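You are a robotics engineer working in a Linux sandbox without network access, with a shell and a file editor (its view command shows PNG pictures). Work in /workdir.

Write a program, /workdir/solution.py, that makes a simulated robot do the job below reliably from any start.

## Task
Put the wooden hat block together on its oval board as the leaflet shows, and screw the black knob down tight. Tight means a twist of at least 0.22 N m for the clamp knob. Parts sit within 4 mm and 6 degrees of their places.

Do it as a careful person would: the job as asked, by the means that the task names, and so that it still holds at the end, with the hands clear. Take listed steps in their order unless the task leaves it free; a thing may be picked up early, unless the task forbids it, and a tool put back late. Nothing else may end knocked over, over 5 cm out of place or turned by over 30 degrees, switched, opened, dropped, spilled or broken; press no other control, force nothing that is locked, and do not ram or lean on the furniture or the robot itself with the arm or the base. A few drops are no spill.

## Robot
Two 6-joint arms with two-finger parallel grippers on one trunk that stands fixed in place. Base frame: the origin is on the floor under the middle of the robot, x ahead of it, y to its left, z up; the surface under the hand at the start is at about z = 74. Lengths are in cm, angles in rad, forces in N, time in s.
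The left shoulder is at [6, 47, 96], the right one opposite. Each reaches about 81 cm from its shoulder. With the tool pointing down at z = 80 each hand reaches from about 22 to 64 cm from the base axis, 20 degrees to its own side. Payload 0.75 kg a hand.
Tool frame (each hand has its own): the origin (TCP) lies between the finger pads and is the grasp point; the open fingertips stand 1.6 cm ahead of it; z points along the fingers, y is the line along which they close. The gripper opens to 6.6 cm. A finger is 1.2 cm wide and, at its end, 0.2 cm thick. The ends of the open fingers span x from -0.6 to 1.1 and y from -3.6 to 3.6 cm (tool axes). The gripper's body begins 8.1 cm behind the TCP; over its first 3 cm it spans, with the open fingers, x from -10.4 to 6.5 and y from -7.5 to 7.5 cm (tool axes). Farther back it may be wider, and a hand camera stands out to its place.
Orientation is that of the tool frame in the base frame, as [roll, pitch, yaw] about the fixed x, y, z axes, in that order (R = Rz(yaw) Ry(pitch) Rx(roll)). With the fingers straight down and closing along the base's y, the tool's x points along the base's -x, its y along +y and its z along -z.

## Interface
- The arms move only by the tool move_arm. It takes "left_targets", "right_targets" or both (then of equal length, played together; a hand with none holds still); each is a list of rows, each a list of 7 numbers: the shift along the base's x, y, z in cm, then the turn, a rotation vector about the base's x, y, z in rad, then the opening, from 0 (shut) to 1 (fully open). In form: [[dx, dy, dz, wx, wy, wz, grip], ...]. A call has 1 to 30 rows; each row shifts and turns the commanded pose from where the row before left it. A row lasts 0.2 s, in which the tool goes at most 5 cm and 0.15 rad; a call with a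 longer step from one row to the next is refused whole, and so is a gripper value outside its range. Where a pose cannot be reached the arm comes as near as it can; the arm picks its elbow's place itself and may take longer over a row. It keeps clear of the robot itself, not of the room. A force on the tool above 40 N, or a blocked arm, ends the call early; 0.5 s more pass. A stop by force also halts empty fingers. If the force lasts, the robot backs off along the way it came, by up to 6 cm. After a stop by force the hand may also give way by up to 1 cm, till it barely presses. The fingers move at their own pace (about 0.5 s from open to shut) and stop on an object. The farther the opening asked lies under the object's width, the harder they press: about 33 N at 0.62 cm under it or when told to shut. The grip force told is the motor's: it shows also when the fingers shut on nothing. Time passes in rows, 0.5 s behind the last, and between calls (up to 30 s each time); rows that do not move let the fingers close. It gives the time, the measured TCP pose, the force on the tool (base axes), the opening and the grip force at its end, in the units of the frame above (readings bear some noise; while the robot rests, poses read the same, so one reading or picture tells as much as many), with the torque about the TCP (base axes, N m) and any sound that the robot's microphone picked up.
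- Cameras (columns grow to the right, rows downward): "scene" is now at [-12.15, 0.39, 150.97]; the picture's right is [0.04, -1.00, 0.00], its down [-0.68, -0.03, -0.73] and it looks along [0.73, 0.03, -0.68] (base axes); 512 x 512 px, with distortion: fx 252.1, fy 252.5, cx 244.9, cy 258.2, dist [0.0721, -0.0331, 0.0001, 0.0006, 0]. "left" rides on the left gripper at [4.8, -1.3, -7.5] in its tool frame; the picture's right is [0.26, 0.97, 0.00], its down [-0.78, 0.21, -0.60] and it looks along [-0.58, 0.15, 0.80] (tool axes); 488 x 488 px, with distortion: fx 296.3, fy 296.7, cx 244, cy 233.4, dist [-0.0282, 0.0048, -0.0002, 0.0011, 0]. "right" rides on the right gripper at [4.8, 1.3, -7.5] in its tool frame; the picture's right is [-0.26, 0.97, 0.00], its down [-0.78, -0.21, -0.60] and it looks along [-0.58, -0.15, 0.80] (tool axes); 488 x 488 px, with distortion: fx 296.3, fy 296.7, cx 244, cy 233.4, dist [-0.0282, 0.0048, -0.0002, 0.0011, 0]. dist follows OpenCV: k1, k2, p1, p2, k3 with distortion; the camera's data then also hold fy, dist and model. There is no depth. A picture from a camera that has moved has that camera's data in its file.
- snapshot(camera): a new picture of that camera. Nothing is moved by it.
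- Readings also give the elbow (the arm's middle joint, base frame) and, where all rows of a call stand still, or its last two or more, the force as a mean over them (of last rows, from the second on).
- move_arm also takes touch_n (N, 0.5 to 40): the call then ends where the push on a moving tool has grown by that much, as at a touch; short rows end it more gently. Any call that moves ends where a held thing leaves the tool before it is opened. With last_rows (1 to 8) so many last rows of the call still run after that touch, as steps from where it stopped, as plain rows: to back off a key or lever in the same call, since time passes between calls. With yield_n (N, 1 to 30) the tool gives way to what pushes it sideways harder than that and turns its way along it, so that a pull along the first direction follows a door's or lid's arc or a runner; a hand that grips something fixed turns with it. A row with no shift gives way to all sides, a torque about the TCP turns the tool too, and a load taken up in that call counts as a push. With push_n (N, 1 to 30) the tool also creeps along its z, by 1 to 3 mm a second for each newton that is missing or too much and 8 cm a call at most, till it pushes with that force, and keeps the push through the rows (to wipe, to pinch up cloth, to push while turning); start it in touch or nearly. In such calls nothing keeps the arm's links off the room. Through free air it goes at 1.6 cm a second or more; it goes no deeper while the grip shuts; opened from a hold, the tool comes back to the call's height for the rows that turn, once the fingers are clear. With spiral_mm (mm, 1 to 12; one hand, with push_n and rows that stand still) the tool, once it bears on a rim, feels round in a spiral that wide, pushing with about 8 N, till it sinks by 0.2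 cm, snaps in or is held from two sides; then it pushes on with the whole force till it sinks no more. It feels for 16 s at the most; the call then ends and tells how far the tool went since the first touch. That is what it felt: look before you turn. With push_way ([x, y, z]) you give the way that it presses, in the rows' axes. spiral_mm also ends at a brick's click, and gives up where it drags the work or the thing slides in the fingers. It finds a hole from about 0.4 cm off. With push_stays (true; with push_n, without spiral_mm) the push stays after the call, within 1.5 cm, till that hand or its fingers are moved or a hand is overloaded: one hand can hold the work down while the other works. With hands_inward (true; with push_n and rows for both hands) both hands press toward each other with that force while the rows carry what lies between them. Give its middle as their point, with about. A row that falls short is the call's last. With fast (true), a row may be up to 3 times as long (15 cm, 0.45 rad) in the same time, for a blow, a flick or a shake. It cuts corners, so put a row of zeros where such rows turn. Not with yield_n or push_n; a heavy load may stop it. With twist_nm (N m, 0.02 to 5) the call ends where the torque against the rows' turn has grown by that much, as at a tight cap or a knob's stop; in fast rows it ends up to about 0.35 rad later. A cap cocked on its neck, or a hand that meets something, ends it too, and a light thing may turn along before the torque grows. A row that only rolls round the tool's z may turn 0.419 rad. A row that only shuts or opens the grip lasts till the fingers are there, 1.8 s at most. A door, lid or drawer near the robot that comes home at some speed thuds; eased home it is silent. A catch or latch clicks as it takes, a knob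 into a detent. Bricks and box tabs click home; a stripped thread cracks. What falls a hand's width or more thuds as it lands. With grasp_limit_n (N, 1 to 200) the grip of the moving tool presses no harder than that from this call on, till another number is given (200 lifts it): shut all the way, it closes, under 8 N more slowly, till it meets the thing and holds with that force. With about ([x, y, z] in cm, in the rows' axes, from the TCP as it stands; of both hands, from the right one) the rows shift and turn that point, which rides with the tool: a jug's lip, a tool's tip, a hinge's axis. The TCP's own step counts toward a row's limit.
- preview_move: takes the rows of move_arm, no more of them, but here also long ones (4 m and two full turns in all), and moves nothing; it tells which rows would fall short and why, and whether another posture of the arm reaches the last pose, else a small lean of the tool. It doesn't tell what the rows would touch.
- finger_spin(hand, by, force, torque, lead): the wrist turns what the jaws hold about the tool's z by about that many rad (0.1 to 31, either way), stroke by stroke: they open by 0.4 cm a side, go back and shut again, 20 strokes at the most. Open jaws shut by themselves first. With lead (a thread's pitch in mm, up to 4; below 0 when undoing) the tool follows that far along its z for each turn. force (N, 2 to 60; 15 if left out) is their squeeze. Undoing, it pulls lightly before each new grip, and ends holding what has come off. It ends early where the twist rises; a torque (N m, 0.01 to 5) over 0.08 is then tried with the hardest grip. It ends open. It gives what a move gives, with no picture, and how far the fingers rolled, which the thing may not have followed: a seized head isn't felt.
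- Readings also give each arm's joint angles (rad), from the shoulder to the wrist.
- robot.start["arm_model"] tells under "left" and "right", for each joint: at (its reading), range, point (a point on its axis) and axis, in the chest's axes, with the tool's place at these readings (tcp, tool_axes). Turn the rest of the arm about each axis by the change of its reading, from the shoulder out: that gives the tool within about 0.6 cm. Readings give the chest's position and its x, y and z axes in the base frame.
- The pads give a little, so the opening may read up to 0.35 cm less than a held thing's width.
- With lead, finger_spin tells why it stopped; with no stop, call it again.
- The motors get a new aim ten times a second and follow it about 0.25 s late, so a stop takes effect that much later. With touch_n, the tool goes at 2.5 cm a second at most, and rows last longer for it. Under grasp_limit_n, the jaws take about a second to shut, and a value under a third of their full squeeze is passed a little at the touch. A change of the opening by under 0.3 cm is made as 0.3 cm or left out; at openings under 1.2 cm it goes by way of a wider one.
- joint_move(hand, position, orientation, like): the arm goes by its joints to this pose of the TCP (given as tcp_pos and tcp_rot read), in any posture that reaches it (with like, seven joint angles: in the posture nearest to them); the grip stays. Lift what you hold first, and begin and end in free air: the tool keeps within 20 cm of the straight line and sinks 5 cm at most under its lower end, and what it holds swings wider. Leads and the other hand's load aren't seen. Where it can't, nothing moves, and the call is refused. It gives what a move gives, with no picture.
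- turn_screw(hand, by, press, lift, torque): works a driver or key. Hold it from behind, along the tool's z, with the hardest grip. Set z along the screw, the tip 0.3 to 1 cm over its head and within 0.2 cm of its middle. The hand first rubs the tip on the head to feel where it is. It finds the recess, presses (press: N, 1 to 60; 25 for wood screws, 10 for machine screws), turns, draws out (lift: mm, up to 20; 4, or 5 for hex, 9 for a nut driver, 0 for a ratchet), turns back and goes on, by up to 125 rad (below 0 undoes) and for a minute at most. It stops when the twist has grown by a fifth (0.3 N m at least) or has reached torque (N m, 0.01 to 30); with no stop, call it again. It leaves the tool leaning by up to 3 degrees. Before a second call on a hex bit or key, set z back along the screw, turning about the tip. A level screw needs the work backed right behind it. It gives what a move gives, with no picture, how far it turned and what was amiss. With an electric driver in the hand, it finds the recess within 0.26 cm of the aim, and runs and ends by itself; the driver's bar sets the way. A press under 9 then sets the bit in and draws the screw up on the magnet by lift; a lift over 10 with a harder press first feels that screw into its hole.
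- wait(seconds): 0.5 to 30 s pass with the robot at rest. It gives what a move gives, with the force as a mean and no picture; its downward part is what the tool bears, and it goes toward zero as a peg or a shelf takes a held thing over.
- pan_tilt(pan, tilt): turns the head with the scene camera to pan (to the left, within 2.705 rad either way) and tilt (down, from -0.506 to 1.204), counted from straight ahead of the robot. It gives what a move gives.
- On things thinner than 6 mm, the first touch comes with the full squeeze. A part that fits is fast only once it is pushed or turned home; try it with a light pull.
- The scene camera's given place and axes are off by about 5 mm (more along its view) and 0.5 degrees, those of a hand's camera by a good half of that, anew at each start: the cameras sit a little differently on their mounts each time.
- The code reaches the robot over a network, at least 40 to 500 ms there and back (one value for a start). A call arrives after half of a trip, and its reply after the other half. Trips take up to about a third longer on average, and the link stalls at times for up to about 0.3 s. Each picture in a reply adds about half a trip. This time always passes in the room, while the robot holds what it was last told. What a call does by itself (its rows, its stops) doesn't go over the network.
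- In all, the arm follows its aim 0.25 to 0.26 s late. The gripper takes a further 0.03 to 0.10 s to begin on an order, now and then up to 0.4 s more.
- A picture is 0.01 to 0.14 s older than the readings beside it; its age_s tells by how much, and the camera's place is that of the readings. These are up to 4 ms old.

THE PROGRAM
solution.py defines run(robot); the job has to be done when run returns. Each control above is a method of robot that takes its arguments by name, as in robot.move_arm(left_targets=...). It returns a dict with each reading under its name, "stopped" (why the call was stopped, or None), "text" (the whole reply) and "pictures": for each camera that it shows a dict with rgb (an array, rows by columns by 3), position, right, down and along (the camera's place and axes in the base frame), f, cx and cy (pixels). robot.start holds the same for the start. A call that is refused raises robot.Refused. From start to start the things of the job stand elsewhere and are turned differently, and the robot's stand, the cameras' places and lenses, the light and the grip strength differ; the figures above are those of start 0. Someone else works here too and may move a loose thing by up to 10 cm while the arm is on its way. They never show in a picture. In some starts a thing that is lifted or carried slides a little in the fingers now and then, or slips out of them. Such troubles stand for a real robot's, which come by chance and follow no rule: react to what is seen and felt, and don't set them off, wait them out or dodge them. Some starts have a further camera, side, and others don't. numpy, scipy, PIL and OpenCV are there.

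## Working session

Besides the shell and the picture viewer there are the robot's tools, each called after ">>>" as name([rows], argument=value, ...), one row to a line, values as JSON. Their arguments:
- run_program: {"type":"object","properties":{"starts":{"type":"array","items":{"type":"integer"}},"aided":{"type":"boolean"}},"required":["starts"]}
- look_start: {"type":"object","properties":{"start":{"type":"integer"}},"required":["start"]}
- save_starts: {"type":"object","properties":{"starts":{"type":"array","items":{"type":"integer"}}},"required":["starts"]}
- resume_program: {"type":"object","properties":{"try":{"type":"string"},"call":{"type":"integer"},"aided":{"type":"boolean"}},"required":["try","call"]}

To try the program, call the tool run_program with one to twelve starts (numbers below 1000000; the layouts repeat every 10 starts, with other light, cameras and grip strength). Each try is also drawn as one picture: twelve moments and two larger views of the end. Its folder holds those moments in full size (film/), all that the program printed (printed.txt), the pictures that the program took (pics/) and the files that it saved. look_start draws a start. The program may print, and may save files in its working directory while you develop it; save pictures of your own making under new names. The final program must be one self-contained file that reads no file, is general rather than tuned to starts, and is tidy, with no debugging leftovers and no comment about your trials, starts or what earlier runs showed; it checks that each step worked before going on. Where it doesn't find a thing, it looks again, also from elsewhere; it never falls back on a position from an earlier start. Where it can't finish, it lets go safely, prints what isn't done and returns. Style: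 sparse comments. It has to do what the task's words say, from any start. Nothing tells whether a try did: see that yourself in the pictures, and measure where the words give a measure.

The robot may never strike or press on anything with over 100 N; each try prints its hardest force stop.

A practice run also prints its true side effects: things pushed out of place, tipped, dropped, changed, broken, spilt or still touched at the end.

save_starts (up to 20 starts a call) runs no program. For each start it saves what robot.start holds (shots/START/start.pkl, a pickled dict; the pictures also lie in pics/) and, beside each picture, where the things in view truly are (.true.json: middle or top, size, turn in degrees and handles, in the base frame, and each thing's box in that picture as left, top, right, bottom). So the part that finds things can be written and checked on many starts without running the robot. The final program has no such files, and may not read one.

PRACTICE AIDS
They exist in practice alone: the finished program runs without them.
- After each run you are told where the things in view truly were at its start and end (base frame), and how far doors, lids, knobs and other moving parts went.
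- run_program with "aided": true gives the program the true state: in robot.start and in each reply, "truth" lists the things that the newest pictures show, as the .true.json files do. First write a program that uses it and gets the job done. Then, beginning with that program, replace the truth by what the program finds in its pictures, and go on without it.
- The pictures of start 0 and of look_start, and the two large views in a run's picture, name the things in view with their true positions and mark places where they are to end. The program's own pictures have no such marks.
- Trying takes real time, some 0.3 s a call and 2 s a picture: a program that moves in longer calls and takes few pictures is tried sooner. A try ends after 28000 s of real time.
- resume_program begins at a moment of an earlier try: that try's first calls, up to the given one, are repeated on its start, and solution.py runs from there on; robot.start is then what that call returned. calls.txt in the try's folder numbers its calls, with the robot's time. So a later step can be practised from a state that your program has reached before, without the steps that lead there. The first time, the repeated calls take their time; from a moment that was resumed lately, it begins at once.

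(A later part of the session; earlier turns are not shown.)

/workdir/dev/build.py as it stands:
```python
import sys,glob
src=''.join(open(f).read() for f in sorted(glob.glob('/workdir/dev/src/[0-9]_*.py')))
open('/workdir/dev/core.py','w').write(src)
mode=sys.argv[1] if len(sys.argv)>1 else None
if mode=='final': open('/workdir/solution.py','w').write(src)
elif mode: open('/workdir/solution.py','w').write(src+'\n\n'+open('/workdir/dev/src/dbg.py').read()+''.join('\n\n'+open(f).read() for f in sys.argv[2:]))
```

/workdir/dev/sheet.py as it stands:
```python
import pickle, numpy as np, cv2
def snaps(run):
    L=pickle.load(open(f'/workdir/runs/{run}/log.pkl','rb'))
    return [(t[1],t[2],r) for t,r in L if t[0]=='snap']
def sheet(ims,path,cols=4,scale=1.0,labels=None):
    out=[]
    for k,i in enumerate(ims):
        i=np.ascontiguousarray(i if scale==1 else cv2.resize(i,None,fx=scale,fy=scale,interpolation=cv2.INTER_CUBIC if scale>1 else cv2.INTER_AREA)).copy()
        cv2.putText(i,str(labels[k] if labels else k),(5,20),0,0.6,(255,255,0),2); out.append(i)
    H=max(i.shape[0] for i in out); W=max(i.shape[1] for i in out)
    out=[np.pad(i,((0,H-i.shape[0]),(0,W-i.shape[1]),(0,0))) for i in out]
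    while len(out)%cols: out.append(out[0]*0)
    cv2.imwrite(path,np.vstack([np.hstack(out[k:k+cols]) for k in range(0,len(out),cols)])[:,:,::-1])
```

```bash
cd /workdir/dev; cat src/2_vision.py
```

```text
# ---------------------------------------------------------------- what is believed about the room

RESTING = np.array([1, 1, 0.004, 0.0005, 0.0005, 0.15])
SLACK = np.array([0.06] * 3 + [0.003] * 3)


class Belief:
    """Kalman filter over the arms' offsets, the cameras' mounts and every thing's pose on its carrier."""

    def __init__(self):
        self.slot, self.local, self.carrier, self.joints, self.offsets = {}, {}, {}, {}, {}
        self.P = np.zeros((0, 0))

    def reset(self, name, sigma):
        if name not in self.slot:
            self.slot[name] = len(self.P) + np.arange(len(sigma))
            self.P = np.pad(self.P, (0, len(sigma)))
        i = self.slot[name]
        self.P[i] = self.P[:, i] = 0
        self.P[i, i] = np.square(sigma)

    def add_arm(self, hand, q):
        """Offsets of the six joints and of the shoulder, and a slack that changes with each move."""
        self.joints[hand], self.offsets[hand] = q, np.zeros(15)
        self.reset(hand, np.r_[0.02, 0.015, 0.015, 0.05, 0.045, 0.05, 1.2, 1.2, 1.2, SLACK])
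        self.measure(self.track(hand)[1][:3], np.zeros(3), [0.5] * 3)

    def moved(self, hand, q, loaded):
        keep = np.exp(-norm(q - self.joints[hand]) / 0.4)
        self.joints[hand] = q
        i = self.slot[hand][9:]
        self.offsets[hand][9:] *= keep
        self.P[i] *= keep
        self.P[:, i] *= keep
        self.P[i, i] += (1 - keep ** 2) * (SLACK * (2 if loaded else 1)) ** 2

    def put(self, name, pose, sigma, carrier=None):
        self.local[name], self.carrier[name] = inv(self.pose(carrier)) @ pose, carrier
        self.reset(name, sigma)

    def loosen(self, name, sigma):
        self.P[self.slot[name], self.slot[name]] += np.square(sigma)

    def spread(self, name):
        return np.sqrt(self.P[self.slot[name], self.slot[name]])

    def forget(self, name):
        self.local.pop(name, None)
        self.carrier.pop(name, None)

    def track(self, name):
        """A pose in the base frame, and its motion per element of the state."""
        J = np.zeros((6, len(self.P)))
        if name is None:
            return np.eye(4), J
        i = self.slot[name]
        if name in HANDS:
            offsets = self.offsets[name]
            T, by_joint = forward(name, self.joints[name] + offsets[:6])
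            J[:, i] = np.c_[by_joint, np.eye(6)[:, :3], np.eye(6)]
            return shifted(nudge(T, offsets[9:]), offsets[6:9]), J
        base, J = self.track(self.carrier[name])
        T = base @ self.local[name]
        J[:3] += np.cross(J[3:].T, T[:3, 3] - base[:3, 3]).T
        J[:3, i[:3]] = J[3:, i[3:]] = base[:3, :3]
        return T, J

    def pose(self, name):
        return self.track(name)[0]

    def posed(self, hand, q):
        """The belief as it would be with an arm at other joint readings."""
        belief = copy.copy(self)
        belief.joints = {**self.joints, hand: q}
        return belief

    def solve(self, hand, T):
        """The joint readings at which the tool truly has this pose."""
        offsets = self.offsets[hand]
        return backward(hand, nudge(shifted(T, -offsets[6:9]), -offsets[9:])) - offsets[:6]

    def shift(self, x):
        for hand, offsets in self.offsets.items():
            offsets += x[self.slot[hand]]
        for name, T in self.local.items():
            self.local[name] = nudge(T, x[self.slot[name]])

    def measure(self, J, miss, sigma):
        gain = np.linalg.solve(J @ self.P @ J.T + np.diag(np.square(sigma)), J @ self.P).T
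        self.shift(gain @ miss)
        self.P = self.P - gain @ J @ self.P

    def sighted(self, name, camera, seen):
        """Takes a thing's rough pose in a camera's frame into account, unless it is too far from where it was."""
        for sigma in (0.3, 0.1):
            (T, J), (C, by_camera) = self.track(name), self.track(camera)
            J = J - by_camera
            J[:3] -= np.cross(by_camera[3:].T, T[:3, 3] - C[:3, 3]).T
            miss = gap(C @ seen, T)
            if miss[:2] @ np.linalg.solve(J[:2] @ self.P @ J[:2].T + 0.4 ** 2 * np.eye(2), miss[:2]) > 16:
                raise Trouble(f"the {name} has been moved")
            self.measure(J, miss, sigma * np.array([1, 1, 1, 0.07, 0.07, 0.07]))


# ---------------------------------------------------------------- pictures

class Shot:
    """A picture with its lens, balanced in colour by the green of the table."""

    def __init__(self, picture, camera, gains):
        self.camera = camera + " camera"
        self.f = np.array([picture["f"], picture.get("fy", picture["f"])])
        self.middle = np.array([picture["cx"], picture["cy"]])
        self.dist = np.asarray(picture.get("dist", np.zeros(5)), float)
        u, _, vt = np.linalg.svd(np.c_[picture["right"], picture["down"], picture["along"]])
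        self.given = frame(u @ vt, picture["position"])
        image = cv2.GaussianBlur(np.asarray(picture["rgb"], np.float32), (0, 0), 0.6)
        self.size = np.array(image.shape[1::-1])
        r, g, b = np.log(image + 8).transpose(2, 0, 1)
        table = (g - r > 0.18) & (g - b > 0.06) & (g - b < 0.35) & (g > 4.2)
        if camera not in gains and table.sum() > 8000:
            gains[camera] = np.array([89, 125, 104]) / np.median(image[table], axis=0)
        self.image = image * np.float32(gains.get(camera, 1))

    def pixels(self, P):
        z = np.maximum(P[..., 2], 0.05)
        x, y = np.clip(P[..., 0] / z, -1.6, 1.6), np.clip(P[..., 1] / z, -1.6, 1.6)
        k1, k2, p1, p2, k3 = self.dist
        r = np.minimum(x * x + y * y, 2.4)
        g = 1 + r * (k1 + r * (k2 + r * k3))
        u = x * g + 2 * p1 * x * y + p2 * (r + 2 * x * x)
        v = y * g + 2 * p2 * x * y + p1 * (r + 2 * y * y)
        return np.stack([u, v], -1) * self.f + self.middle

    def inside(self, uv, margin):
        return np.all((uv > margin) & (uv < self.size - 1 - margin), axis=-1)

    def silhouette(self, shape, T):
        mask = np.zeros(self.image.shape[:2], np.uint8)
        for _, V, _, _ in shape.solids:
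            V = apply(T, V)
            if V[:, 2].max() > 1:
                cv2.fillConvexPoly(mask, cv2.convexHull(self.pixels(V).round().astype(np.int32)), 1)
        return mask


def sample(image, uv, outside=None):
    flat = np.float32(uv).reshape(-1, uv.shape[-2], 2)
    border = dict(borderMode=cv2.BORDER_REPLICATE) if outside is None else dict(borderValue=(outside,) * 4)
    return cv2.remap(image, flat, None, cv2.INTER_LINEAR, **border).reshape(uv.shape[:-1] + image.shape[2:])


def likeness(colours, kind):
    """How well colours suit a kind of thing, from 0 to 1."""
    r, g, b = np.moveaxis(np.log(colours + 8), -1, 0)
    green = g - (r + b) / 2
    if kind == "table":
        return ramp(g - r, 0.05, 0.15) * ramp(g - b, 0.0, 0.06)
    if kind == "hat":
        return ramp(b - r, 0.2, 0.4)
    if kind == "leaflet":
        return ramp(r, 4.7, 5.0) * ramp(green, 0.14, 0.08) * ramp(r - b, 0.35, 0.2)
    if kind == "knob":
        return np.maximum(ramp(green, 0.2, 0.13) * ramp(g, 4.95, 4.65), ramp(g, 4.35, 4.1)) * ramp(np.abs(r - b), 0.28, 0.18)
    if kind == "bar":
        return ramp(r - g, -0.14, -0.04) * ramp(r - b, -0.04, 0.05) * ramp(g, 4.95, 4.6)
    return ramp(r - b, 0.1, 0.22) * ramp(r - g, -0.15, -0.07)


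def hidden(eye, P, shape, grow):
    """Which points a shape hides from an eye, all given in the shape's frame."""
    rays = P - eye
    out = np.zeros(len(P), bool)
    for planes, _, mid, radius in shape.solids:
        t = np.clip(rays @ (mid - eye) / np.sum(rays * rays, 1), 0, 1)
        near = np.nonzero(~out & (norm(eye + rays * t[:, None] - mid) < radius + grow + 0.1))[0]
        if len(near):
            rate = rays[near] @ planes[:, :3].T
            t = (grow - planes[:, :3] @ eye - planes[:, 3]) / np.where(np.abs(rate) < 1e-9, 1e-9, rate)
            out[near] = np.where(rate <= -1e-9, t, 0).max(1).clip(0) < np.where(rate > -1e-9, t, 1).min(1).clip(max=1)
    return out


def outline(shape, eye, spacing):
    """Points along a shape's visible edges: place, direction, way outward, whether on the rim, and tag."""
    view = eye - shape.A
    front1, front2 = np.sum(view * shape.n1, 1) > 0, np.sum(view * shape.n2, 1) > 0
    k = np.nonzero((front1 != front2) | (shape.crease & front1))[0]
    A, B = shape.A[k], shape.B[k]
    length = norm(np.cross(unit(A - eye), unit(B - eye))) * np.where(shape.tag[k] == PLAIN, 1, 1.5)
    total = np.r_[0, np.cumsum(length)]
    at = np.arange(spacing / 2, total[-1], spacing)
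    i = np.searchsorted(total, at) - 1
    P, tangent, k = A[i] + (B - A)[i] * ((at - total[i]) / length[i])[:, None], unit(B - A)[i], k[i]
    out = unit(np.cross(tangent, P - eye))
    out *= np.where(np.sum(out * (shape.n1[k] + shape.n2[k]), 1) < 0, -1, 1)[:, None]
    seen = ~hidden(eye, P, shape, -0.04)
    return P[seen], tangent[seen], out[seen], (front1 != front2)[k][seen], shape.tag[k][seen]


def contour(shot, shape, T, others):
    """The edges that a picture should show of a shape at the pose T in the camera's frame."""
    eye = inv(T)[:3, 3]
    P, tangent, out, rim, tag = outline(shape, eye, min(4.0 / shot.f[0], 0.6 / norm(eye)))
    P, tangent, out = apply(T, P), tangent @ T[:3, :3].T, out @ T[:3, :3].T
    uv = shot.pixels(P)
    keep = shot.inside(uv, 4) & (P[:, 2] > 1.5)
    for other, pose, grow in others:
        back = inv(pose)
        keep[keep] = ~hidden(back[:3, 3], apply(back, P[keep]), other, grow)
    P, uv, tangent, out = P[keep], uv[keep], tangent[keep], out[keep]
    motion = np.stack([shot.pixels(P + 1e-3 * e) - uv for e in np.eye(3)], -1) * 1e3
    normal = unit(np.einsum("nij,nj->ni", motion, tangent))[:, ::-1] * (1, -1)
    normal *= np.where(np.einsum("ni,nij,nj->n", normal, motion, out) < 0, -1, 1)[:, None]
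    return dict(P=P, uv=uv, normal=normal, slope=np.einsum("ni,nij->nj", normal, motion), rim=rim[keep], tag=tag[keep])


def weights(c):
    return np.where(c["tag"] == STEEL, 0.3, np.where(c["rim"] | (c["tag"] == HOLE), 1, 0.4))


def edges_near(shot, c, kind, reach):
    """Per contour point the offsets of the likeliest picture edges along its normal, and their merit."""
    d = np.arange(-reach - 4, reach + 5, dtype=np.float32)
    line = c["uv"][:, None] + d[None, :, None] * c["normal"][:, None]
    along = c["normal"][:, ::-1] * (1, -1) * np.where(c["tag"] == PLAIN, 1.2, 0.6)[:, None]
    profile = sum(sample(shot.image, line + s * along[:, None]) for s in range(-2, 3)) / 5
    step = profile[:, 2:] - profile[:, :-2]
    base = cv2.blur(profile, (7, 1))[:, 1:-1] + 6
    light = np.sum(step * unit(base), 2)
    power = np.sqrt(light ** 2 + 9 * np.maximum(np.sum(step * step, 2) - light ** 2, 0))
    mid, before, after = power[:, 3:-3], power[:, 2:-4], power[:, 4:-2]
    sharp = np.maximum(mid - 0.7 * np.minimum(power[:, :-6], power[:, 6:]), 0) / (norm(base[:, 3:-3]) + 60)
    merit = ((mid > before) & (mid >= after)) * sharp ** 2 / (sharp ** 2 + 0.06 ** 2)
    if kind in ("finger", "thumb"):
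        merit *= likeness(profile[:, 2:-6], "knob") * (1 - 0.9 * likeness(profile[:, 6:-2], "knob"))
    elif kind not in ("knob", "leaflet"):
        inner = np.log(profile[:, 2:-6] + 8)
        merit *= np.where(c["tag"][:, None] == PLAIN, 0.05 + 0.95 * ramp(inner[..., 0] - inner[..., 1], -0.2, -0.08), 1)
    offsets = d[4:-4] + np.clip(0.5 * (before - after) / np.minimum(before - 2 * mid + after, -1e-6), -0.5, 0.5)
    best = np.argsort(-merit, axis=1)[:, :5]
    return np.take_along_axis(offsets, best, 1), np.take_along_axis(merit, best, 1)


def match(offsets, merit, at, sigma):
    """Soft choice among the edges near the expected offset: aim and trust per point."""
    w = merit * np.exp(-0.5 * ((offsets - at[:, None]) / sigma[:, None]) ** 2)
    return (w * w * offsets).sum(1) / ((w * w).sum(1) + 1e-12), w.sum(1) / (w.sum(1) + 0.25)


def bodies(belief):
    return [name for name in belief.local if kind_of(name) in SHAPES]


def occluders(poses, name, fitted):
    return [(SHAPES[kind_of(other)], pose, -0.03 if other == "board" else 0.12 if other in fitted else 0.25)
            for other, pose in poses.items() if other != name]


def prospect(belief, shot, names):
    """How well a picture through this lens would pin these things down sideways, from 0 to 1."""
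    C = belief.pose(shot.camera)
    poses = {name: inv(C) @ belief.pose(name) for name in bodies(belief)}
    contours = [contour(shot, SHAPES[kind_of(name)], poses[name], occluders(poses, name, names)) for name in names]
    S = unit(np.vstack([c["slope"] for c in contours]) @ C[:2, :3].T)
    return min(np.linalg.eigvalsh(S.T @ S)[0] / 15, 1) * min(max(weights(c).sum() for c in contours) / 45, 1)


def in_view(belief, shot, name):
    """The share of a thing that lies in a picture with nothing before it."""
    C, P = belief.pose(shot.camera), apply(belief.pose(name), SHAPES[kind_of(name)].skin)
    free = shot.inside(shot.pixels(apply(inv(C), P)), 4)
    for other in set(bodies(belief)) - {name, "board"}:
        back = inv(belief.pose(other))
        free &= ~hidden(apply(back, C[:3, 3]), apply(back, P), SHAPES[kind_of(other)], 0)
    return free.mean()


def fit(belief, shot, names, widest=10.0):
    """Fits the things' edges to a picture. Gives the new belief and, per thing, (share of edges found, count)."""
    belief = copy.deepcopy(belief)
    n = len(belief.P)
    P = np.pad(belief.P, (0, 6 * len(names)))
    P[n:, n:] = np.diag(np.tile([0.012] * 3 + [0.001] * 3, len(names)) ** 2)
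    prior, total = np.linalg.inv(P), np.zeros(len(P))
    for scales in ((1, 0.7, 0.5, 0.35), (0.3, 0.2, 0.12), (0.06, 0, 0)):
        C, by_camera = belief.track(shot.camera)
        poses = {name: inv(C) @ belief.pose(name) for name in bodies(belief)}
        rows, found, owners, contours = [], [], [], {}
        for i, name in enumerate(names):
            own = slice(n + 6 * i, n + 6 * i + 6)
            T, by_body = belief.track(name)
            c = contour(shot, SHAPES[kind_of(name)], inv(C) @ nudge(T, total[own]), occluders(poses, name, names))
            if kind_of(name) in ("finger", "thumb"):
                c = {key: v[c["rim"] & (apply(inv(poses[name]), c["P"])[:, 2] > -3.3)] for key, v in c.items()}
            if len(c["uv"]) < 6:
                continue
            S, W = c["slope"] @ C[:3, :3].T, apply(C, c["P"])
            J = np.zeros((len(S), len(P)))
            J[:, own] = np.c_[S, np.cross(W - T[:3, 3], S)]
            J[:, :n] = J[:, own] @ by_body - np.c_[S, np.cross(W - C[:3, 3], S)] @ by_camera
            spread = np.minimum(np.sqrt(np.sum(J @ P * J, 1)), widest)
            found.append(np.c_[(*edges_near(shot, c, kind_of(name), int(5 + 2.5 * scales[0] * spread.max())), spread)])
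            rows.append(J)
            owners += [name] * len(J)
            contours[name] = c
        if not rows:
            return belief, {}
        J, found, x = np.vstack(rows), np.vstack(found), np.zeros(len(P))
        for scale in scales:
            sigma = np.hypot(1.0, scale * found[:, 10])
            aim, trust = match(found[:, :5], found[:, 5:10], J @ x, sigma)
            weighted = J.T * (0.4 * trust / sigma ** 2)
            information = weighted @ J + prior
            x = np.linalg.solve(information, weighted @ aim - prior @ total)
        belief.shift(x)
        total += x
    belief.P = np.linalg.inv(information)[:n, :n]
    belief.P = (belief.P + belief.P.T) / 2
    trust = match(found[:, :5], found[:, 5:10], J @ x, np.full(len(J), 0.8))[1]
    shares = {}
    for name, c in contours.items():
        found = ramp(trust[np.array(owners) == name], 0.2, 0.6)
        shares[name] = (np.average(found, weights=weights(c)), weights(c).sum())
    return belief, shares


def probes(shape, eye):
    """Points just inside, just outside and well inside a shape's rim, for an eye near this one."""
    key = (*np.round(unit(eye - shape.core) / 0.14), np.round(np.log(norm(eye - shape.core)) / 0.3))
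    if key not in shape.outlines:
        P, _, out, rim, tag = outline(shape, eye, 0.25 / norm(eye))
        k = np.nonzero(rim & (tag == PLAIN))[0]
        k = k[np.linspace(0, len(k) - 1, 48).astype(int)]
        shape.outlines[key] = np.stack([P[k] + d * out[k] for d in (-0.55, 0.55, -1.3)])
    return shape.outlines[key]


def colour_map(belief, shot, kind, skip, distance, fresh=None):
    """Likeness to a kind with the log colours. Other known things mask it out, or weigh it by fresh if that is given."""
    image = cv2.GaussianBlur(shot.image, (0, 0), max(0.4, 0.12 * shot.f[0] / distance))
    like = cv2.GaussianBlur(likeness(image, kind), (0, 0), max(0.4, 0.25 * shot.f[0] / distance))
    back, known, masked = inv(belief.pose(shot.camera)), np.zeros(like.shape, bool), np.zeros(like.shape, bool)
    for name in bodies(belief):
        if skip not in (name, belief.carrier[name]):
            area = shot.silhouette(SHAPES[kind_of(name)], back @ belief.pose(name)) > 0
            if fresh is not None and belief.carrier[name] not in HANDS:
                known |= area
            elif name not in ("board", "leaflet", "hat"):
                masked |= area
    like = np.where(masked, -1, like if fresh is None else like * np.where(known, fresh, 1))
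    return np.dstack([like, np.log(image + 8)]).astype(np.float32)


def changes(shot, before):
    """How far each pixel differs from an earlier picture of the same view, from 0 to 1."""
    change = cv2.GaussianBlur(np.log((shot.image + 8) / (before.image + 8)), (0, 0), 0.8)
    return ramp(norm(change - np.median(change, (0, 1))), 0.04, 0.2)


def resemblance(colours, uv):
    """How well probes (..., 3, 48, 2) find a thing's colour inside its rim and another outside."""
    inner, outer, deep = np.moveaxis(sample(colours, uv, -1), -3, 0)
    contrast = np.maximum(1 - outer[..., 0], 0.7 * ramp(norm(inner[..., 1:] - outer[..., 1:]), 0.1, 0.5))
    score = inner[..., 0] * (0.25 + 0.75 * np.where(outer[..., 0] < 0, 0.7, contrast)) * (0.5 + 0.5 * deep[..., 0].clip(0))
    return np.where(inner[..., 0] < 0, 0.4, score).mean(-1)


TURNS = dict(board=(np.pi, 16), long=(2 * np.pi, 48), short=(2 * np.pi, 40), side=(2 * np.pi, 40), end=(2 * np.pi, 20),
             centre=(np.pi, 12), bar=(np.pi, 18), knob=(np.pi, 1), leaflet=(2 * np.pi, 90), hat=(np.pi, 1))


def search(belief, shot, name, spots, count):
    """The likeliest poses of a thing that stands on the table at one of these spots, best first."""
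    kind = kind_of(name)
    shape, C = SHAPES[kind], belief.pose(shot.camera)
    back, distance = inv(C), norm(np.r_[spots.mean(0), TABLE] - C[:3, 3])
    colours = colour_map(belief, shot, kind, name, distance)
    span, steps = TURNS[kind]
    turned = frame(about(2, np.arange(steps) * span / steps), UP * (TABLE + FEET * (kind == "board")))
    like = sample(colours, shot.pixels(apply(back, level(spots, TABLE + shape.core[2])))[:, None], -1)[:, 0, 0]
    likely = spots[(like > 0.4) | (kind == "leaflet") | ((like < 0) & (distance < 50))]
    tiles = np.unique(np.floor(likely / min(12, 0.2 * distance)), axis=0, return_inverse=True)[1]
    scores, poses = [], []
    for tile in np.unique(tiles):
        here = likely[tiles.ravel() == tile]
        centred = shifted(turned, np.r_[here.mean(0), 0])
        P = np.array([apply(back @ T, probes(shape, apply(inv(T), C[:3, 3]))) for T in centred])
        uv = shot.pixels(P)
        motion = np.float32([shot.pixels(P + back[:3, k]) - shot.pixels(P - back[:3, k]) for k in (0, 1)]) / 2
        for part in np.array_split(here, len(here) // 100 + 1):
            score = resemblance(colours, np.float32(uv) + np.tensordot(np.float32(part - here.mean(0)), motion, 1))
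            for i, k in zip(*np.nonzero(score > max(0.4, score.max() - 0.2))):
                scores.append(score[i, k])
                poses.append(shifted(turned[k], np.r_[part[i], 0]))
    return distinct(np.array(poses), np.array(scores), count, 2.2, 0.6)


def distinct(poses, scores, count, shift, turn):
    """The best poses that differ by at least this shift or turn."""
    best = []
    while len(scores) and len(best) < count:
        best.append(poses[scores.argmax()])
        apart = (norm(poses[:, :3, 3] - best[-1][:3, 3]) > shift) | (norm(poses[:, :3, :3] - best[-1][:3, :3]).max(1) > turn)
        scores, poses = scores[apart], poses[apart]
    return best


def appearance(shot, colours, shape, poses):
    """The colour scores of a shape at many poses in the camera's frame."""
    eyes = -np.einsum("nij,ni->nj", poses[:, :3, :3], poses[:, :3, 3])
    _, first, which = np.unique(np.round(unit(eyes - shape.core) / 0.14), axis=0, return_index=True, return_inverse=True)
    P = np.array([probes(shape, eye).reshape(-1, 3) for eye in eyes[first]])
    batches = np.array_split(np.arange(len(poses)), len(poses) // 2000 + 1)
    return np.concatenate([resemblance(colours, shot.pixels(apply(poses[k], P[which.ravel()[k]])).reshape(len(k), 3, -1, 2))
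                           for k in batches])


def looks_right(belief, shot, name):
    """The colour score of a thing at its believed pose."""
    T = inv(belief.pose(shot.camera)) @ belief.pose(name)
    colours = colour_map(belief, shot, kind_of(name), name, norm(T[:3, 3]))
    return appearance(shot, colours, SHAPES[kind_of(name)], T[None])[0]
```

```bash
cd /workdir/dev; cat logv.py res.py pr.sh multi.py ed.py x_drop.py; ls /workdir/runs | tail -30
```

```text
import sys; sys.path.insert(0,'/workdir/dev')
from dtools import *
def load(run):
    d=glob.glob('/workdir/runs/'+(run if '_' in str(run) else '%03d_*'%int(run)))[0]
    return pickle.load(open(d+'/log.pkl','rb'))
def belief_of(v):
    b=Belief(); b.__dict__.update(copy.deepcopy(v[3])); b.P=b.P.astype(float); return b
def unpack(p): return p if np.ndim(p['rgb'])==3 else {**p,'rgb':cv2.imdecode(p['rgb'],1)}
def shot_of(L,v,base=0):
    cam=v[2].split()[0]
    for i in range(min(v[0]-base,len(L['log'])-1),-1,-1):
        r=L['log'][i][2]
        if isinstance(r,dict) and cam in (r.get('pictures') or {}): return Shot(unpack(r['pictures'][cam]),cam,dict(v[4]))
def tile(ims,cols,path):
    h=max(i.shape[0] for i in ims); w=max(i.shape[1] for i in ims)
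    out=np.zeros((h*((len(ims)+cols-1)//cols),w*cols,3),np.uint8)
    for k,i in enumerate(ims): out[k//cols*h:k//cols*h+i.shape[0],k%cols*w:k%cols*w+i.shape[1]]=i
    cv2.imwrite(path,out[...,::-1])
if __name__=='__main__':
    L=load(sys.argv[1]); want=[int(a) for a in sys.argv[2].split(',')]; scale=float(sys.argv[3]) if len(sys.argv)>3 else 1.3
    base=L.get('base',0); ims=[]
    for n in want:
        vs=[v for v in L['views'] if v[0]<=n]; v=vs[-1]
        im=overlay(belief_of(v),shot_of(L,v,base),scale=scale); cv2.putText(im,'%d %s'%(v[0],v[1]),(5,20),0,.6,(255,255,0),2); ims.append(im)
    tile(ims,min(len(ims),3 if len(ims)>4 else 2),'/tmp/v.png')
def job_at(run,n,pre='cp_'):
    d='/workdir/runs/'+run; cps=sorted(int(f.split(pre)[1][:-4]) for f in glob.glob(d+'/'+pre+'*.pkl')); c=max(x for x in cps if x<=n)
    job=Job.__new__(Job); job.__dict__.update(unshot(pickle.load(open(f'{d}/{pre}{c}.pkl','rb'))))
    b=Belief(); b.__dict__.update(job.belief); job.belief=b
    for h,dd in list(job.arms.items()):
        a=Arm.__new__(Arm); a.__dict__.update(dd); a.job=job; job.arms[h]=a
    return job

def unshot(v):
    if type(v) is dict and '__shot__' in v:
        s=Shot.__new__(Shot); s.__dict__.update(v['__shot__']); s.image=s.image.astype(np.float32) if s.image.ndim==3 else cv2.imdecode(s.image,1).astype(np.float32)/np.float32(.8); return s
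    if type(v) is dict: return {k:unshot(x) for k,x in v.items()}
    if type(v) in (list,tuple): return type(v)(unshot(x) for x in v)
    return v
"""res.py CODE RUN:CALL [RUN:CALL ...]"""
import sys,base64,subprocess,zlib,pickle
code=sys.argv[1]; blobs=[]
for a in sys.argv[2:]:
    run,n=a.split(':'); raw=open(f'/workdir/runs/{run}/cp_{n}.pkl','rb').read(); r=pickle.loads(raw)['reply']
    blobs.append((r['left_tcp_pos']+r['right_tcp_pos']+[r['time_s']],int(n),base64.b64encode(zlib.compress(raw)).decode()))
body=''.join('    '+l+'\n' for l in code.split('\n'))
open('/tmp/xr.py','w').write(f"import base64 as _b64, zlib as _zl\n_BLOBS={blobs!r}\ndef _main(robot):\n    r=robot.start; _,n,blob=min(_BLOBS,key=lambda b:norm(np.subtract(b[0],[*r['left_tcp_pos'],*r['right_tcp_pos'],r['time_s']])))\n    job=_restore(robot,_zl.decompress(_b64.b64decode(blob)),n)\n{body}")
subprocess.run(['python','/workdir/dev/build.py','dbg','/tmp/xr.py']); print(len(open('/workdir/solution.py').read()))
#!/bin/bash
# pr.sh RUN [from_call] [to_call]
f=$(ls -d /workdir/runs/$1 2>/dev/null || ls -d /workdir/runs/$(printf %03d $1)_*)/log.txt
awk -v a=${2:-0} -v b=${3:-99999} '{if ($1+0>0) n=$1+0; if (n>=a && n<=b) print}' $f | grep -v "observe\|  plan\|survey\|  rise" | sed 's/slack ([^)]*)//; s/  */ /g' | cut -c1-${4:-170}
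import sys; sys.path.insert(0,'/workdir/dev')
from logv import *
ims=[]; scale=float(sys.argv[1]); cache={}
for a in sys.argv[2:]:
    run,ns=a.split(':'); L=cache.setdefault(run,None) or load(run); cache[run]=L
    for n in ns.split(','):
        raw=n.endswith('r'); n=int(n.rstrip('r'))
        v=[v for v in L['views'] if v[0]<=n][-1]
        im=overlay(belief_of(v),shot_of(L,v,L.get('base',0)),scale=scale,names=['finger left'] if raw else None); cv2.putText(im,'%s %d %s'%(run[4:],v[0],v[1]),(5,20),0,.6,(255,255,0),2); ims.append(im)
tile(ims,min(len(ims),3 if len(ims)>4 or len(ims)==3 else 2),'/tmp/v.png')
B,V,M,J,D=('/workdir/dev/src/'+f for f in ('1_base.py','2_vision.py','3_motion.py','4_job.py','dbg.py'))
def sub(path, old, new, n=1):
    s=open(path).read(); assert s.count(old)==n,(path,old,s.count(old)); open(path,'w').write(s.replace(old,new))
def between(path,a,b,new):
    s=open(path).read(); i=s.index(a); j=s.index(b,i); open(path,'w').write(s[:i]+new+s[j:])
_RNG=np.random.default_rng()
_DROP=dict(p=dict(long=.35,short=.35,side=.35,end=.4,centre=.5,bar=.7,knob=.7),armed=False,n=0,max=7)
def _armdrop(s,r,name,*a):
    _DROP['armed']=_DROP['n']<_DROP['max'] and _RNG.random()<_DROP['p'][kind_of(name)]*(.4 if _DROP.get('last')==name else 1)
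_wrap(Job,'pick',_armdrop)
_play=Arm.play
def _dplay(s,path,halting=False,**o):
    if s.load and _DROP['armed'] and len(path)>12 and any(f.name=='travel' for f in _tb.extract_stack()):
        _DROP['armed']=False; _DROP['n']+=1; _DROP['last']=s.load
        k=int(len(path)*_RNG.uniform(.35,1)); _play(s,path[:k-2],halting)
        s.opening=min(OPEN,s.span+.5); _play(s,path[k-2:k+1],halting); _p('DROPPED',s.load,k,len(path),_xy(s.job.belief.pose(s.load)))
        s.opening=0; _play(s,[s.aim]*4); return 'dropped'
    return _play(s,path,halting,**o)
Arm.play=_dplay
def _notight(s): s.twist=.5
Job.tighten=_notight
030_start15
030_start16
030_start17
030_start3
030_start8
030_start9
031_start0
031_start11
031_start15
031_start16
031_start17
031_start3
031_start8
031_start9
032_start9
033_start3
034_start15
035_start11
036_start14
036_start18
036_start20
036_start21
036_start22
036_start23
036_start24
036_start25
036_start26
036_start27
036_start28
036_start29
```

```bash
cd /workdir/runs; for d in 02[0-9]_* 036_*; do [ -f $d/log.txt ] && grep -q "left the fingers" $d/log.txt && ! grep -q DROPPED $d/log.txt && { echo -n "$d: "; grep "TROUBLE.*left the fingers" $d/log.txt | cut -c1-90 | tr -s ' ' | tr '\n' ';'; tail -1 $d/printed.txt | cut -c1-50; }; done; ls | cut -d_ -f1 | uniq -c | tr '\n' ' '
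```

```text
027_start4:  319 628.1 TROUBLE ('the short brim piece left the fingers',) ['run', 'work', 'advance', ;325 END t 643 real 657 cpu 63
029_start2:  215 435.6 TROUBLE ('the short brim piece left the fingers',) ['work', 'advance', 'step',; 296 598.6 TROUBLE ('the crown side piece left the fingers',) ['run', 'work', 'advance', ;751 END t 1406 real 1979 cpu 94
029_start4:  319 623.6 TROUBLE ('the centre block left the fingers',) ['run', 'work', 'advance', 'ste;370 END t 728 real 864 cpu 73
029_start7:  36 96.0 TROUBLE ('the long brim piece left the fingers',) ['work', 'advance', 'step', ;400 END t 854 real 961 cpu 87
036_start24:  291 614.3 TROUBLE ('the centre block left the fingers',) ['run', 'work', 'advance', 'ste;620 END t 1241 real 1680 cpu 97
036_start25:  210 431.4 TROUBLE ('the crown side piece left the fingers',) ['work', 'advance', 'step',;836 END t 1631 real 2143 cpu 131
036_start26:  233 554.0 TROUBLE ('the crown end piece left the fingers',) ['run', 'work', 'advance', '; 254 612.0 TROUBLE ('the crown end piece left the fingers',) ['work', 'advance', 'step', ;351 END t 881 real 1044 cpu 138
036_start27:  207 496.2 TROUBLE ('the crown side piece left the fingers',) ['run', 'work', 'advance', ;310 END t 787 real 926 cpu 113
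036_start28:  227 542.9 TROUBLE ('the crown side piece left the fingers',) ['run', 'work', 'advance', ;798 END t 1856 real 2395 cpu 177
036_start29:  120 276.9 TROUBLE ('the short brim piece left the fingers',) ['work', 'advance', 'step',;1010 END t 1986 real 2717 cpu 180
      1 002       1 003       1 004       1 005       1 006       1 007       1 009       1 010       1 011       1 012       1 013       1 014       1 015       1 016       1 017       1 018       1 019       1 020       1 021       2 022       1 023       1 024       1 025       1 026       8 027       6 028       6 029       8 030       8 031       1 032       1 033       1 034       1 035      12 036 
```

```bash
cd /workdir/dev; cat src/dbg.py | cut -c1-220; cat dtools.py | cut -c1-200
```

```text
import pickle as _pk, os as _os, time as _tm, traceback as _tb, functools as _ft, sys as _sys
np.set_printoptions(precision=3, suppress=True, linewidth=200)
_NAMES={'block board':'board','long brim piece':'long','short brim piece':'short','crown side piece':'side','crown end piece':'end','centre block':'centre','dark crease bar':'bar','clamp knob':'knob'}
_S=dict(n=0,log=[],job=None,truth=None,t0=_tm.time(),t=0)
def _slim(r):
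    r=dict(r)
    if r.get('pictures'): r['pictures']={c:{**p,'rgb':cv2.imencode('.jpg',np.asarray(p['rgb'],np.uint8),[1,98,cv2.IMWRITE_JPEG_SAMPLING_FACTOR,cv2.IMWRITE_JPEG_SAMPLING_FACTOR_444])[1]} for c,p in r['pictures'].items()}
    return r
class _Rec:
    def __init__(s,r): s._r=r; s.start=r.start; s.Refused=r.Refused; _S['log'].append(('start',{},dict(r.start)))
    def __getattr__(s,n):
        if n.startswith('_'): raise AttributeError(n)
        def f(**k):
            _S['n']+=1
            try: r=getattr(s._r,n)(**k)
            except s.Refused as e:
                _S['log'].append((n,k,str(e))); _p('REFUSED',n,e); raise
            _S['log'].append((n,k,_slim(r))); _S['t']=r.get('time_s',_S['t'])
            if r.get('truth'): _S['truth']=r['truth']
            extra=[l[:200] for l in r['text'].split('\n') if l.strip() and not l.startswith(('left_','right_','chest','head','time')) and 'joints allow' not in l and n!='snapshot']
            extra=[l for l in extra if not l.startswith(('stops so far','stopped in'))]
            if r.get('stopped') or extra: _p('NOTE',n,(r.get('stopped') or '')[:100],extra[:4])
            return r
        return f
_LOG=open('log.txt','w') if __name__!='core' else None
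def _p(*a): print('%4d %6.1f'%(_S['n'],_S['t']),*a,file=_LOG,flush=True)
def _P(*a): _p(*a); print(_S['n'],*a)
def _f(m): return '(%.2f %.2f %.2f | %.1f %.1f %.1f)'%(*m[:3],*np.degrees(m[3:]))
def _xy(T): return '(%.1f %.1f %.1f %.0f)'%(*T[:3,3],np.degrees(np.arctan2(T[1,0],T[0,0])))
def _wrap(cls,name,after=None,before=None):
    if not hasattr(cls,name): return
    old=getattr(cls,name)
    def new(s,*a,**k):
        if before: before(s,*a,**k)
        r=old(s,*a,**k)
        if after: after(s,r,*a,**k)
        return r
    setattr(cls,name,new)
def _keep(job,shot,tag):
    _S.setdefault('views',[]).append((_S['n'],tag,shot.camera,copy.copy(job.belief).__dict__|dict(P=job.belief.P.astype(np.float32),slot=dict(job.belief.slot),local=dict(job.belief.local),carrier=dict(job.belief.carrier)
_fit=fit
def fit(belief,shot,names,widest=10.0):
    r=_fit(belief,shot,names,widest); _S['shares']=r[1]; return r
def _sh(): return ' '.join('%s:%.2f/%d'%(n.replace(' ',''),*v) for n,v in _S.get('shares',{}).items())
_wrap(Job,'observe',lambda s,r,shot,names,*a:(_keep(s,shot,'observe'),_p('  observe',shot.camera[:5],_sh(),'AMISS %s'%r[1] if r[1] else '')))
_wrap(Job,'look',lambda s,r,c:_S.update(shot=r))
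_wrap(Job,'inspect',lambda s,r,shot,name:(_keep(s,shot,'inspect'),_p('  inspect',name,_xy(s.belief.pose(name)))))
def _survey(s,r,*a):
    _keep(s,_S['shot'],'survey'); _p('survey',' '.join(n.replace(' ','')+_xy(s.belief.pose(n)) for n in bodies(s.belief) if n not in s.seated and s.belief.carrier[n] is None),'LOST %s'%s.lost() if s.lost() else '')
_wrap(Job,'survey',_survey)
_wrap(Job,'calibrate',lambda s,r,h:_p('calibrated',h,s.belief.offsets[h][:9],'sd',np.sqrt(np.diag(s.belief.P))[s.belief.slot[h]][:9],'mount',_f(gap(s.belief.local[h+' camera'],s.mounts[h]))))
def _appr(s,r,name,k,aside):
    r=r[0]; G=GRASPS[kind_of(name)][0][r[2]]
    _p('PICK',name,k,'aside' if aside else '','%.2f'%r[0],r[1],'at',apply(G,PINCH).round(1),'lean %.0f'%np.degrees(np.arcsin(G[2,0])),_xy(s.belief.pose(name)),'' if r[3] is None else 'stop '+_xy(r[3]))
_wrap(Job,'approach',_appr)
def _tmiss(s,name,k):
    tr=_S['truth'] or []; P=lambda t:frame(about(2,np.radians(t['yaw'])),[*t['centre'][:2],t['foot_top_z'][0]])
    b=[t for t in tr if t['name']=='block board']; ps=[t for t in tr if _NAMES.get(t['name'])==kind_of(name)]
    if not b or not ps: return 'T?'
    B=frame(P(b[0])[:3,:3],[*b[0]['centre'][:2],74.2])
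    if (B[:3,0]@s.belief.pose('board')[:3,0])<0: B=B@frame(about(2,np.pi))
    ms=[(gap(inv(B@seats_of(kind_of(name))[k])@P(t),np.eye(4)),t) for t in ps]; m,t=min(ms,key=lambda m:norm(m[0][:3]))
    if kind_of(name) in('centre','bar'): m[5]=(m[5]+np.pi/2)%np.pi-np.pi/2
    return 'T(%.2f %.2f %.2f | tilt %s yaw %.0f)'%(*m[:3],t.get('tilt'),np.degrees(m[5]))
_wrap(Job,'gauge',lambda s,r,shot,name,k,*a:(_keep(s,shot,'gauge'),_p('GAUGE',name,r,_f(s.miss(name,k)) if name in s.belief.local else '',_tmiss(s,name,k),_sh())))
_wrap(Job,'gather',lambda s,r,shot,*a:_keep(s,shot,'gather'))
_wrap(Job,'audit',lambda s,r,*a:_p('AUDIT',a,s.faults,' '.join(n.replace(' ','')+_f(s.miss(n,j)) for n,j in s.seated.items())))
_wrap(Job,'hunt',None,lambda s,n:_P('HUNT',n))
_wrap(Job,'spread',None,lambda s,d:_P('SPREAD',d))
_wrap(Job,'push_down',None,lambda s,n:_P('PUSH',n))
_wrap(Job,'find_board',lambda s,r,shot:_p('FOUND BOARD',_xy(s.belief.pose('board'))))
_wrap(Job,'stroke',lambda s,r:_p('STROKE',r[0],len(r[1]),'lean %.0f'%np.degrees(np.arccos(-r[1][0,2,2]))))
_wrap(Job,'knob_height',lambda s,r,h:_p('KNOB est %.2f'%r,_tr('knob'),_tr('bar'),_f(s.miss(KNOB,0))))
_wrap(Job,'turn',lambda s,r,arm,*a:_p('TURN',r[0],np.round(r[1],2),'w',arm.width,s.reply[arm.hand+'_grasp_force'],_f(gap(arm.pose(),arm.pose(arm.aim)))))
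_Trouble_init=Trouble.__init__
def _ti(s,*a):
    _Trouble_init(s,*a); j=_S.get('job')
    _p('TROUBLE',a,[f.name for f in _tb.extract_stack() if f.name not in('new','_ti')][-7:],[(arm.load,_xy(j.belief.pose(arm.load)),arm.width) for arm in j.arms.values() if arm.load] if j else '')
Trouble.__init__=_ti
def _watch(s,r,arm):
    n=arm.load; k=min((0,1),key=lambda k:norm(s.miss(n,k)))
    _p('  held',n,'w %.2f'%arm.width,'in hand',_f(gap(s.belief.local[n],_S.get('held',s.belief.local[n]))),'slack',_f(s.belief.offsets[arm.hand][9:]),r,'miss',_f(s.miss(n,k)) if norm(s.miss(n,k)[:2])<5 else '')
_wrap(Job,'watch',_watch,lambda s,arm:_S.update(held=s.belief.local[arm.load].copy()))
_wrap(Arm,'settle',lambda s,r,goal,*a:_p('  settle',_S['n']-_S['n0'],_f(gap(s.pose(),goal)),'lag',(s.lag*1000).round()),lambda s,*a:_S.update(n0=_S['n']))
_wrap(Arm,'glide',lambda s,r,goal,*a,**k:_p('  glide',_f(gap(s.pose(),np.reshape(goal,(-1,4,4))[-1])),'F',s.job.reply[s.hand+'_force']))
_wrap(Arm,'rise',lambda s,r,*a:_p('  rise',_f(gap(s.pose(),s.pose(s.aim))),'lag',(s.lag*1000).round()))
_wrap(Arm,'grip',lambda s,r,o,**k:_p('  grip %.2f -> %.2f'%(o,s.width),s.job.reply[s.hand+'_grasp_force']))
def _pack(v):
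    if isinstance(v,Shot): return {'__shot__':{**v.__dict__,'image':cv2.imencode('.jpg',(v.image*.8+.5).clip(0,255).astype(np.uint8),[1,97,cv2.IMWRITE_JPEG_SAMPLING_FACTOR,cv2.IMWRITE_JPEG_SAMPLING_FACTOR_444])[1]}}
    if type(v) is dict: return {k:_pack(x) for k,x in v.items()}
    if type(v) in (list,tuple): return type(v)(_pack(x) for x in v)
    return v
def _unpack(v):
    if type(v) is dict and '__shot__' in v:
        s=Shot.__new__(Shot); s.__dict__.update(v['__shot__']); s.image=cv2.imdecode(s.image,1).astype(np.float32)/np.float32(.8); return s
    if type(v) is dict: return {k:_unpack(x) for k,x in v.items()}
    if type(v) in (list,tuple): return type(v)(_unpack(x) for x in v)
    return v
def _dump(s,file,**more):
    d={**s.__dict__,'robot':None,'reply':{k:v for k,v in s.reply.items() if k!='pictures'},'belief':s.belief.__dict__,
       'arms':{h:{k:v for k,v in a.__dict__.items() if k!='job'} for h,a in s.arms.items()},**more}
    d['lenses']={h:copy.copy(x) for h,x in s.lenses.items()}
    for x in d['lenses'].values(): x.image=x.image[:8,:8]
    try: _pk.dump(_pack(d),open(file%_S['n'],'wb'))
    except Exception as e: _p('NO CHECKPOINT',e)
def _core(s,name):
    if name not in s.belief.local: return ''
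    T=s.belief.pose(name); P=apply(T,SHAPES[kind_of(name)].A)
    return 'core %s tilt %.0f yaw %.0f'%(((P.min(0)+P.max(0))/2).round(1),np.degrees(np.arccos(np.clip(T[2,2],-1,1))),np.degrees(np.arctan2(T[1,0],T[0,0])))
def _trs(s,name):
    ts=[t for t in (_S['truth'] or []) if _NAMES.get(t['name'])==kind_of(name)]
    return ' '.join('T%s tilt %s yaw %s'%(t['centre'],t.get('tilt'),t['yaw']) for t in ts)
_wrap(Job,'spot',lambda s,r,shot,name,at:(_keep(s,shot,'spot'),_p('SPOT',name,r,_core(s,name),_trs(s,name))),lambda s,shot,name,at:_dump(s,'sp_%d.pkl',args=(shot,name,at),truth=_S['truth']))
def _checkpoint(s,*a):
    _S['job']=s; _dump(s,'cp_%d.pkl'); _p('CHECKPOINT',a,'real %.0f'%(_tm.time()-_S['t0']))
_wrap(Job,'advance',None,_checkpoint)
def _restore(robot,blob,n):
    job=Job.__new__(Job); job.__dict__.update(_unpack(_pk.loads(blob))); job.robot=robot
    b=Belief(); b.__dict__.update(job.belief); job.belief=b
    for h,d in list(job.arms.items()):
        a=Arm.__new__(Arm); a.sense=np.zeros(6); a.halted=False; a.__dict__.update(d); a.job=job; job.arms[h]=a
    job.__dict__.setdefault('suspects',[]); _S['n']=_S['base']=n; _S['job']=job; return job
def _tr(word):
    return [(t['foot_top_z'][0],t['yaw']) for t in (_S['truth'] or []) if word in t['name']]
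_main=run
def run(robot):
    try: _main(_Rec(robot))
    except Exception: print(''.join(l for l in _tb.format_exc().splitlines(True) if 'in new' not in l and 'r=old' not in l and '^^' not in l)[-900:])
    finally:
        _P('END t %.0f'%_S['t'],'real %.0f cpu %.0f'%(_tm.time()-_S['t0'],_tm.process_time()))
        _pk.dump(dict(log=_S['log'],views=_S.get('views',[]),base=_S.get('base',0)),open('log.pkl','wb'))
import sys; sys.path.insert(0,'/workdir/dev')
import pickle,time,glob,json
from core import *
from sheet import sheet, snaps
np.set_printoptions(precision=3,suppress=True,linewidth=200)
NAMES={'block board':'board','long brim piece':'long','short brim piece':'short','crown side piece':'side','crown end piece':'end','centre block':'centre','dark crease bar':'bar','clamp knob':'knob','
def truth_poses(things): return [(NAMES[t['name']],frame(about(2,np.radians(t['yaw'])),[t['centre'][0],t['centre'][1],t['foot_top_z'][0]])) for t in things if t['name'] in NAMES]
def overlay(belief,shot,names=None,scale=2,gamma=.8,crop=None):
    im=cv2.resize((255*(shot.image.clip(0,255)/255.)**gamma).astype(np.uint8),None,fx=scale,fy=scale,interpolation=cv2.INTER_CUBIC)
    back=inv(belief.pose(shot.camera)); poses={n:back@belief.pose(n) for n in bodies(belief)}
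    for n in names or poses:
        c=contour(shot,SHAPES[kind_of(n)],poses[n],[(SHAPES[kind_of(o)],p,-.03) for o,p in poses.items() if o!=n])
        for p in c['uv']:
            q=((p+.5)*scale-.5)*16; cv2.circle(im,(int(q[0]),int(q[1])),int(5*scale+3),(0,255,255),-1,cv2.LINE_AA,4)
    if crop: im=im[int(crop[1]*scale):int(crop[3]*scale),int(crop[0]*scale):int(crop[2]*scale)]
    return im
```

```bash
cd /workdir/dev; ./pr.sh 036_start26 222 275 190 | grep -v "settle\|grip\|CHECK" | head -60; python build.py >/dev/null; python multi.py 1.2 036_start26:238,243,259,263
```

```text
 222 539.5 glide (-0.07 -0.10 0.28 | -0.3 -0.3 -0.0) F [-3.1, 0.7, 2.2]
 225 543.9 glide (-0.30 0.19 -0.87 | 0.1 0.7 -0.0) F [2.0, -1.4, -5.8]
 226 545.4 glide (-0.14 0.12 -0.25 | 0.0 0.5 -0.0) F [-0.3, -0.3, -5.2]
 227 545.4 held end 2 w 5.08 in hand (-0.07 0.03 0.02 | -0.8 -0.0 -0.3) 0 miss 
 233 554.0 NOTE move_arm stopped in row 1 (left hand): the held thing left the tool; the commanded pose is now the measured o []
 233 554.0 TROUBLE ('the crown end piece left the fingers',) ['run', 'work', 'advance', 'step', 'insert', 'travel', 'play'] [('end 2', '(55.0 6.5 87.2 -112)', 0.0)]
 236 560.7 HUNT end 2
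 238 568.2 SPOT end 2 True core [66.1 6. 76.9] tilt 93 yaw -32 T[41.8, 51.7, 78.2] tilt 0 yaw 93.0 T[66.3, 5.8, 76.6] tilt 93 yaw -32.0
 242 582.1 AUDIT () set() long2(-0.09 -0.10 -0.00 | -0.1 -0.0 -0.3) long1(-0.05 -0.01 -0.00 | -0.0 -0.0 -1.0) short1(0.03 -0.11 -0.00 | 0.0 -0.0 -0.1) short2(0.03 -0.09 0.01 | 0.0 0.0 0.1) s
 246 591.5 inspect end 1 (41.6 51.9 74.0 93)
 249 597.7 PICK end 1 0 0.70 left at [-0. 0. 6.3] lean 0 (41.6 51.9 74.0 93) 
 252 607.6 glide (-0.04 0.09 -0.04 | -0.1 0.1 -0.3) F [0.8, 0.5, 1.8]
 254 612.0 NOTE move_arm stopped in row 5 (left hand): the held thing left the tool; the commanded pose is now the measured o []
 254 612.0 TROUBLE ('the crown end piece left the fingers',) ['work', 'advance', 'step', 'pick', 'rise', 'glide', 'play'] [('end 1', '(41.3 52.0 76.5 92)', 0.0)]
 257 616.9 HUNT end 1
 259 622.2 SPOT end 1 True core [41. 52.4 78.2] tilt 0 yaw 94 T[41.2, 52.3, 78.2] tilt 0 yaw 94.0 T[66.3, 5.8, 76.6] tilt 93 yaw -32.0
 263 633.9 AUDIT () set() long2(-0.10 -0.09 -0.00 | -0.1 -0.0 -0.2) long1(-0.05 -0.01 -0.01 | -0.0 -0.0 -1.1) short1(0.04 -0.10 -0.01 | -0.0 -0.0 -0.2) short2(0.03 -0.09 0.01 | 0.0 0.0 0.1) 
 267 643.3 inspect end 1 (41.0 52.5 74.0 94)
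 270 649.6 PICK end 1 0 0.70 left at [-0. 0. 6.3] lean 0 (41.0 52.5 74.0 94) 
 271 652.6 glide (0.06 -0.00 0.06 | -0.1 -0.3 -0.2) F [1.6, 0.5, 2.1]
 273 656.6 glide (-0.31 0.05 -0.07 | 0.2 0.3 0.1) F [0.2, -0.6, -5.2]
 274 656.6 held end 1 w 5.08 in hand (-0.02 0.07 -0.02 | -0.0 -0.3 -0.1) 0 miss 
```

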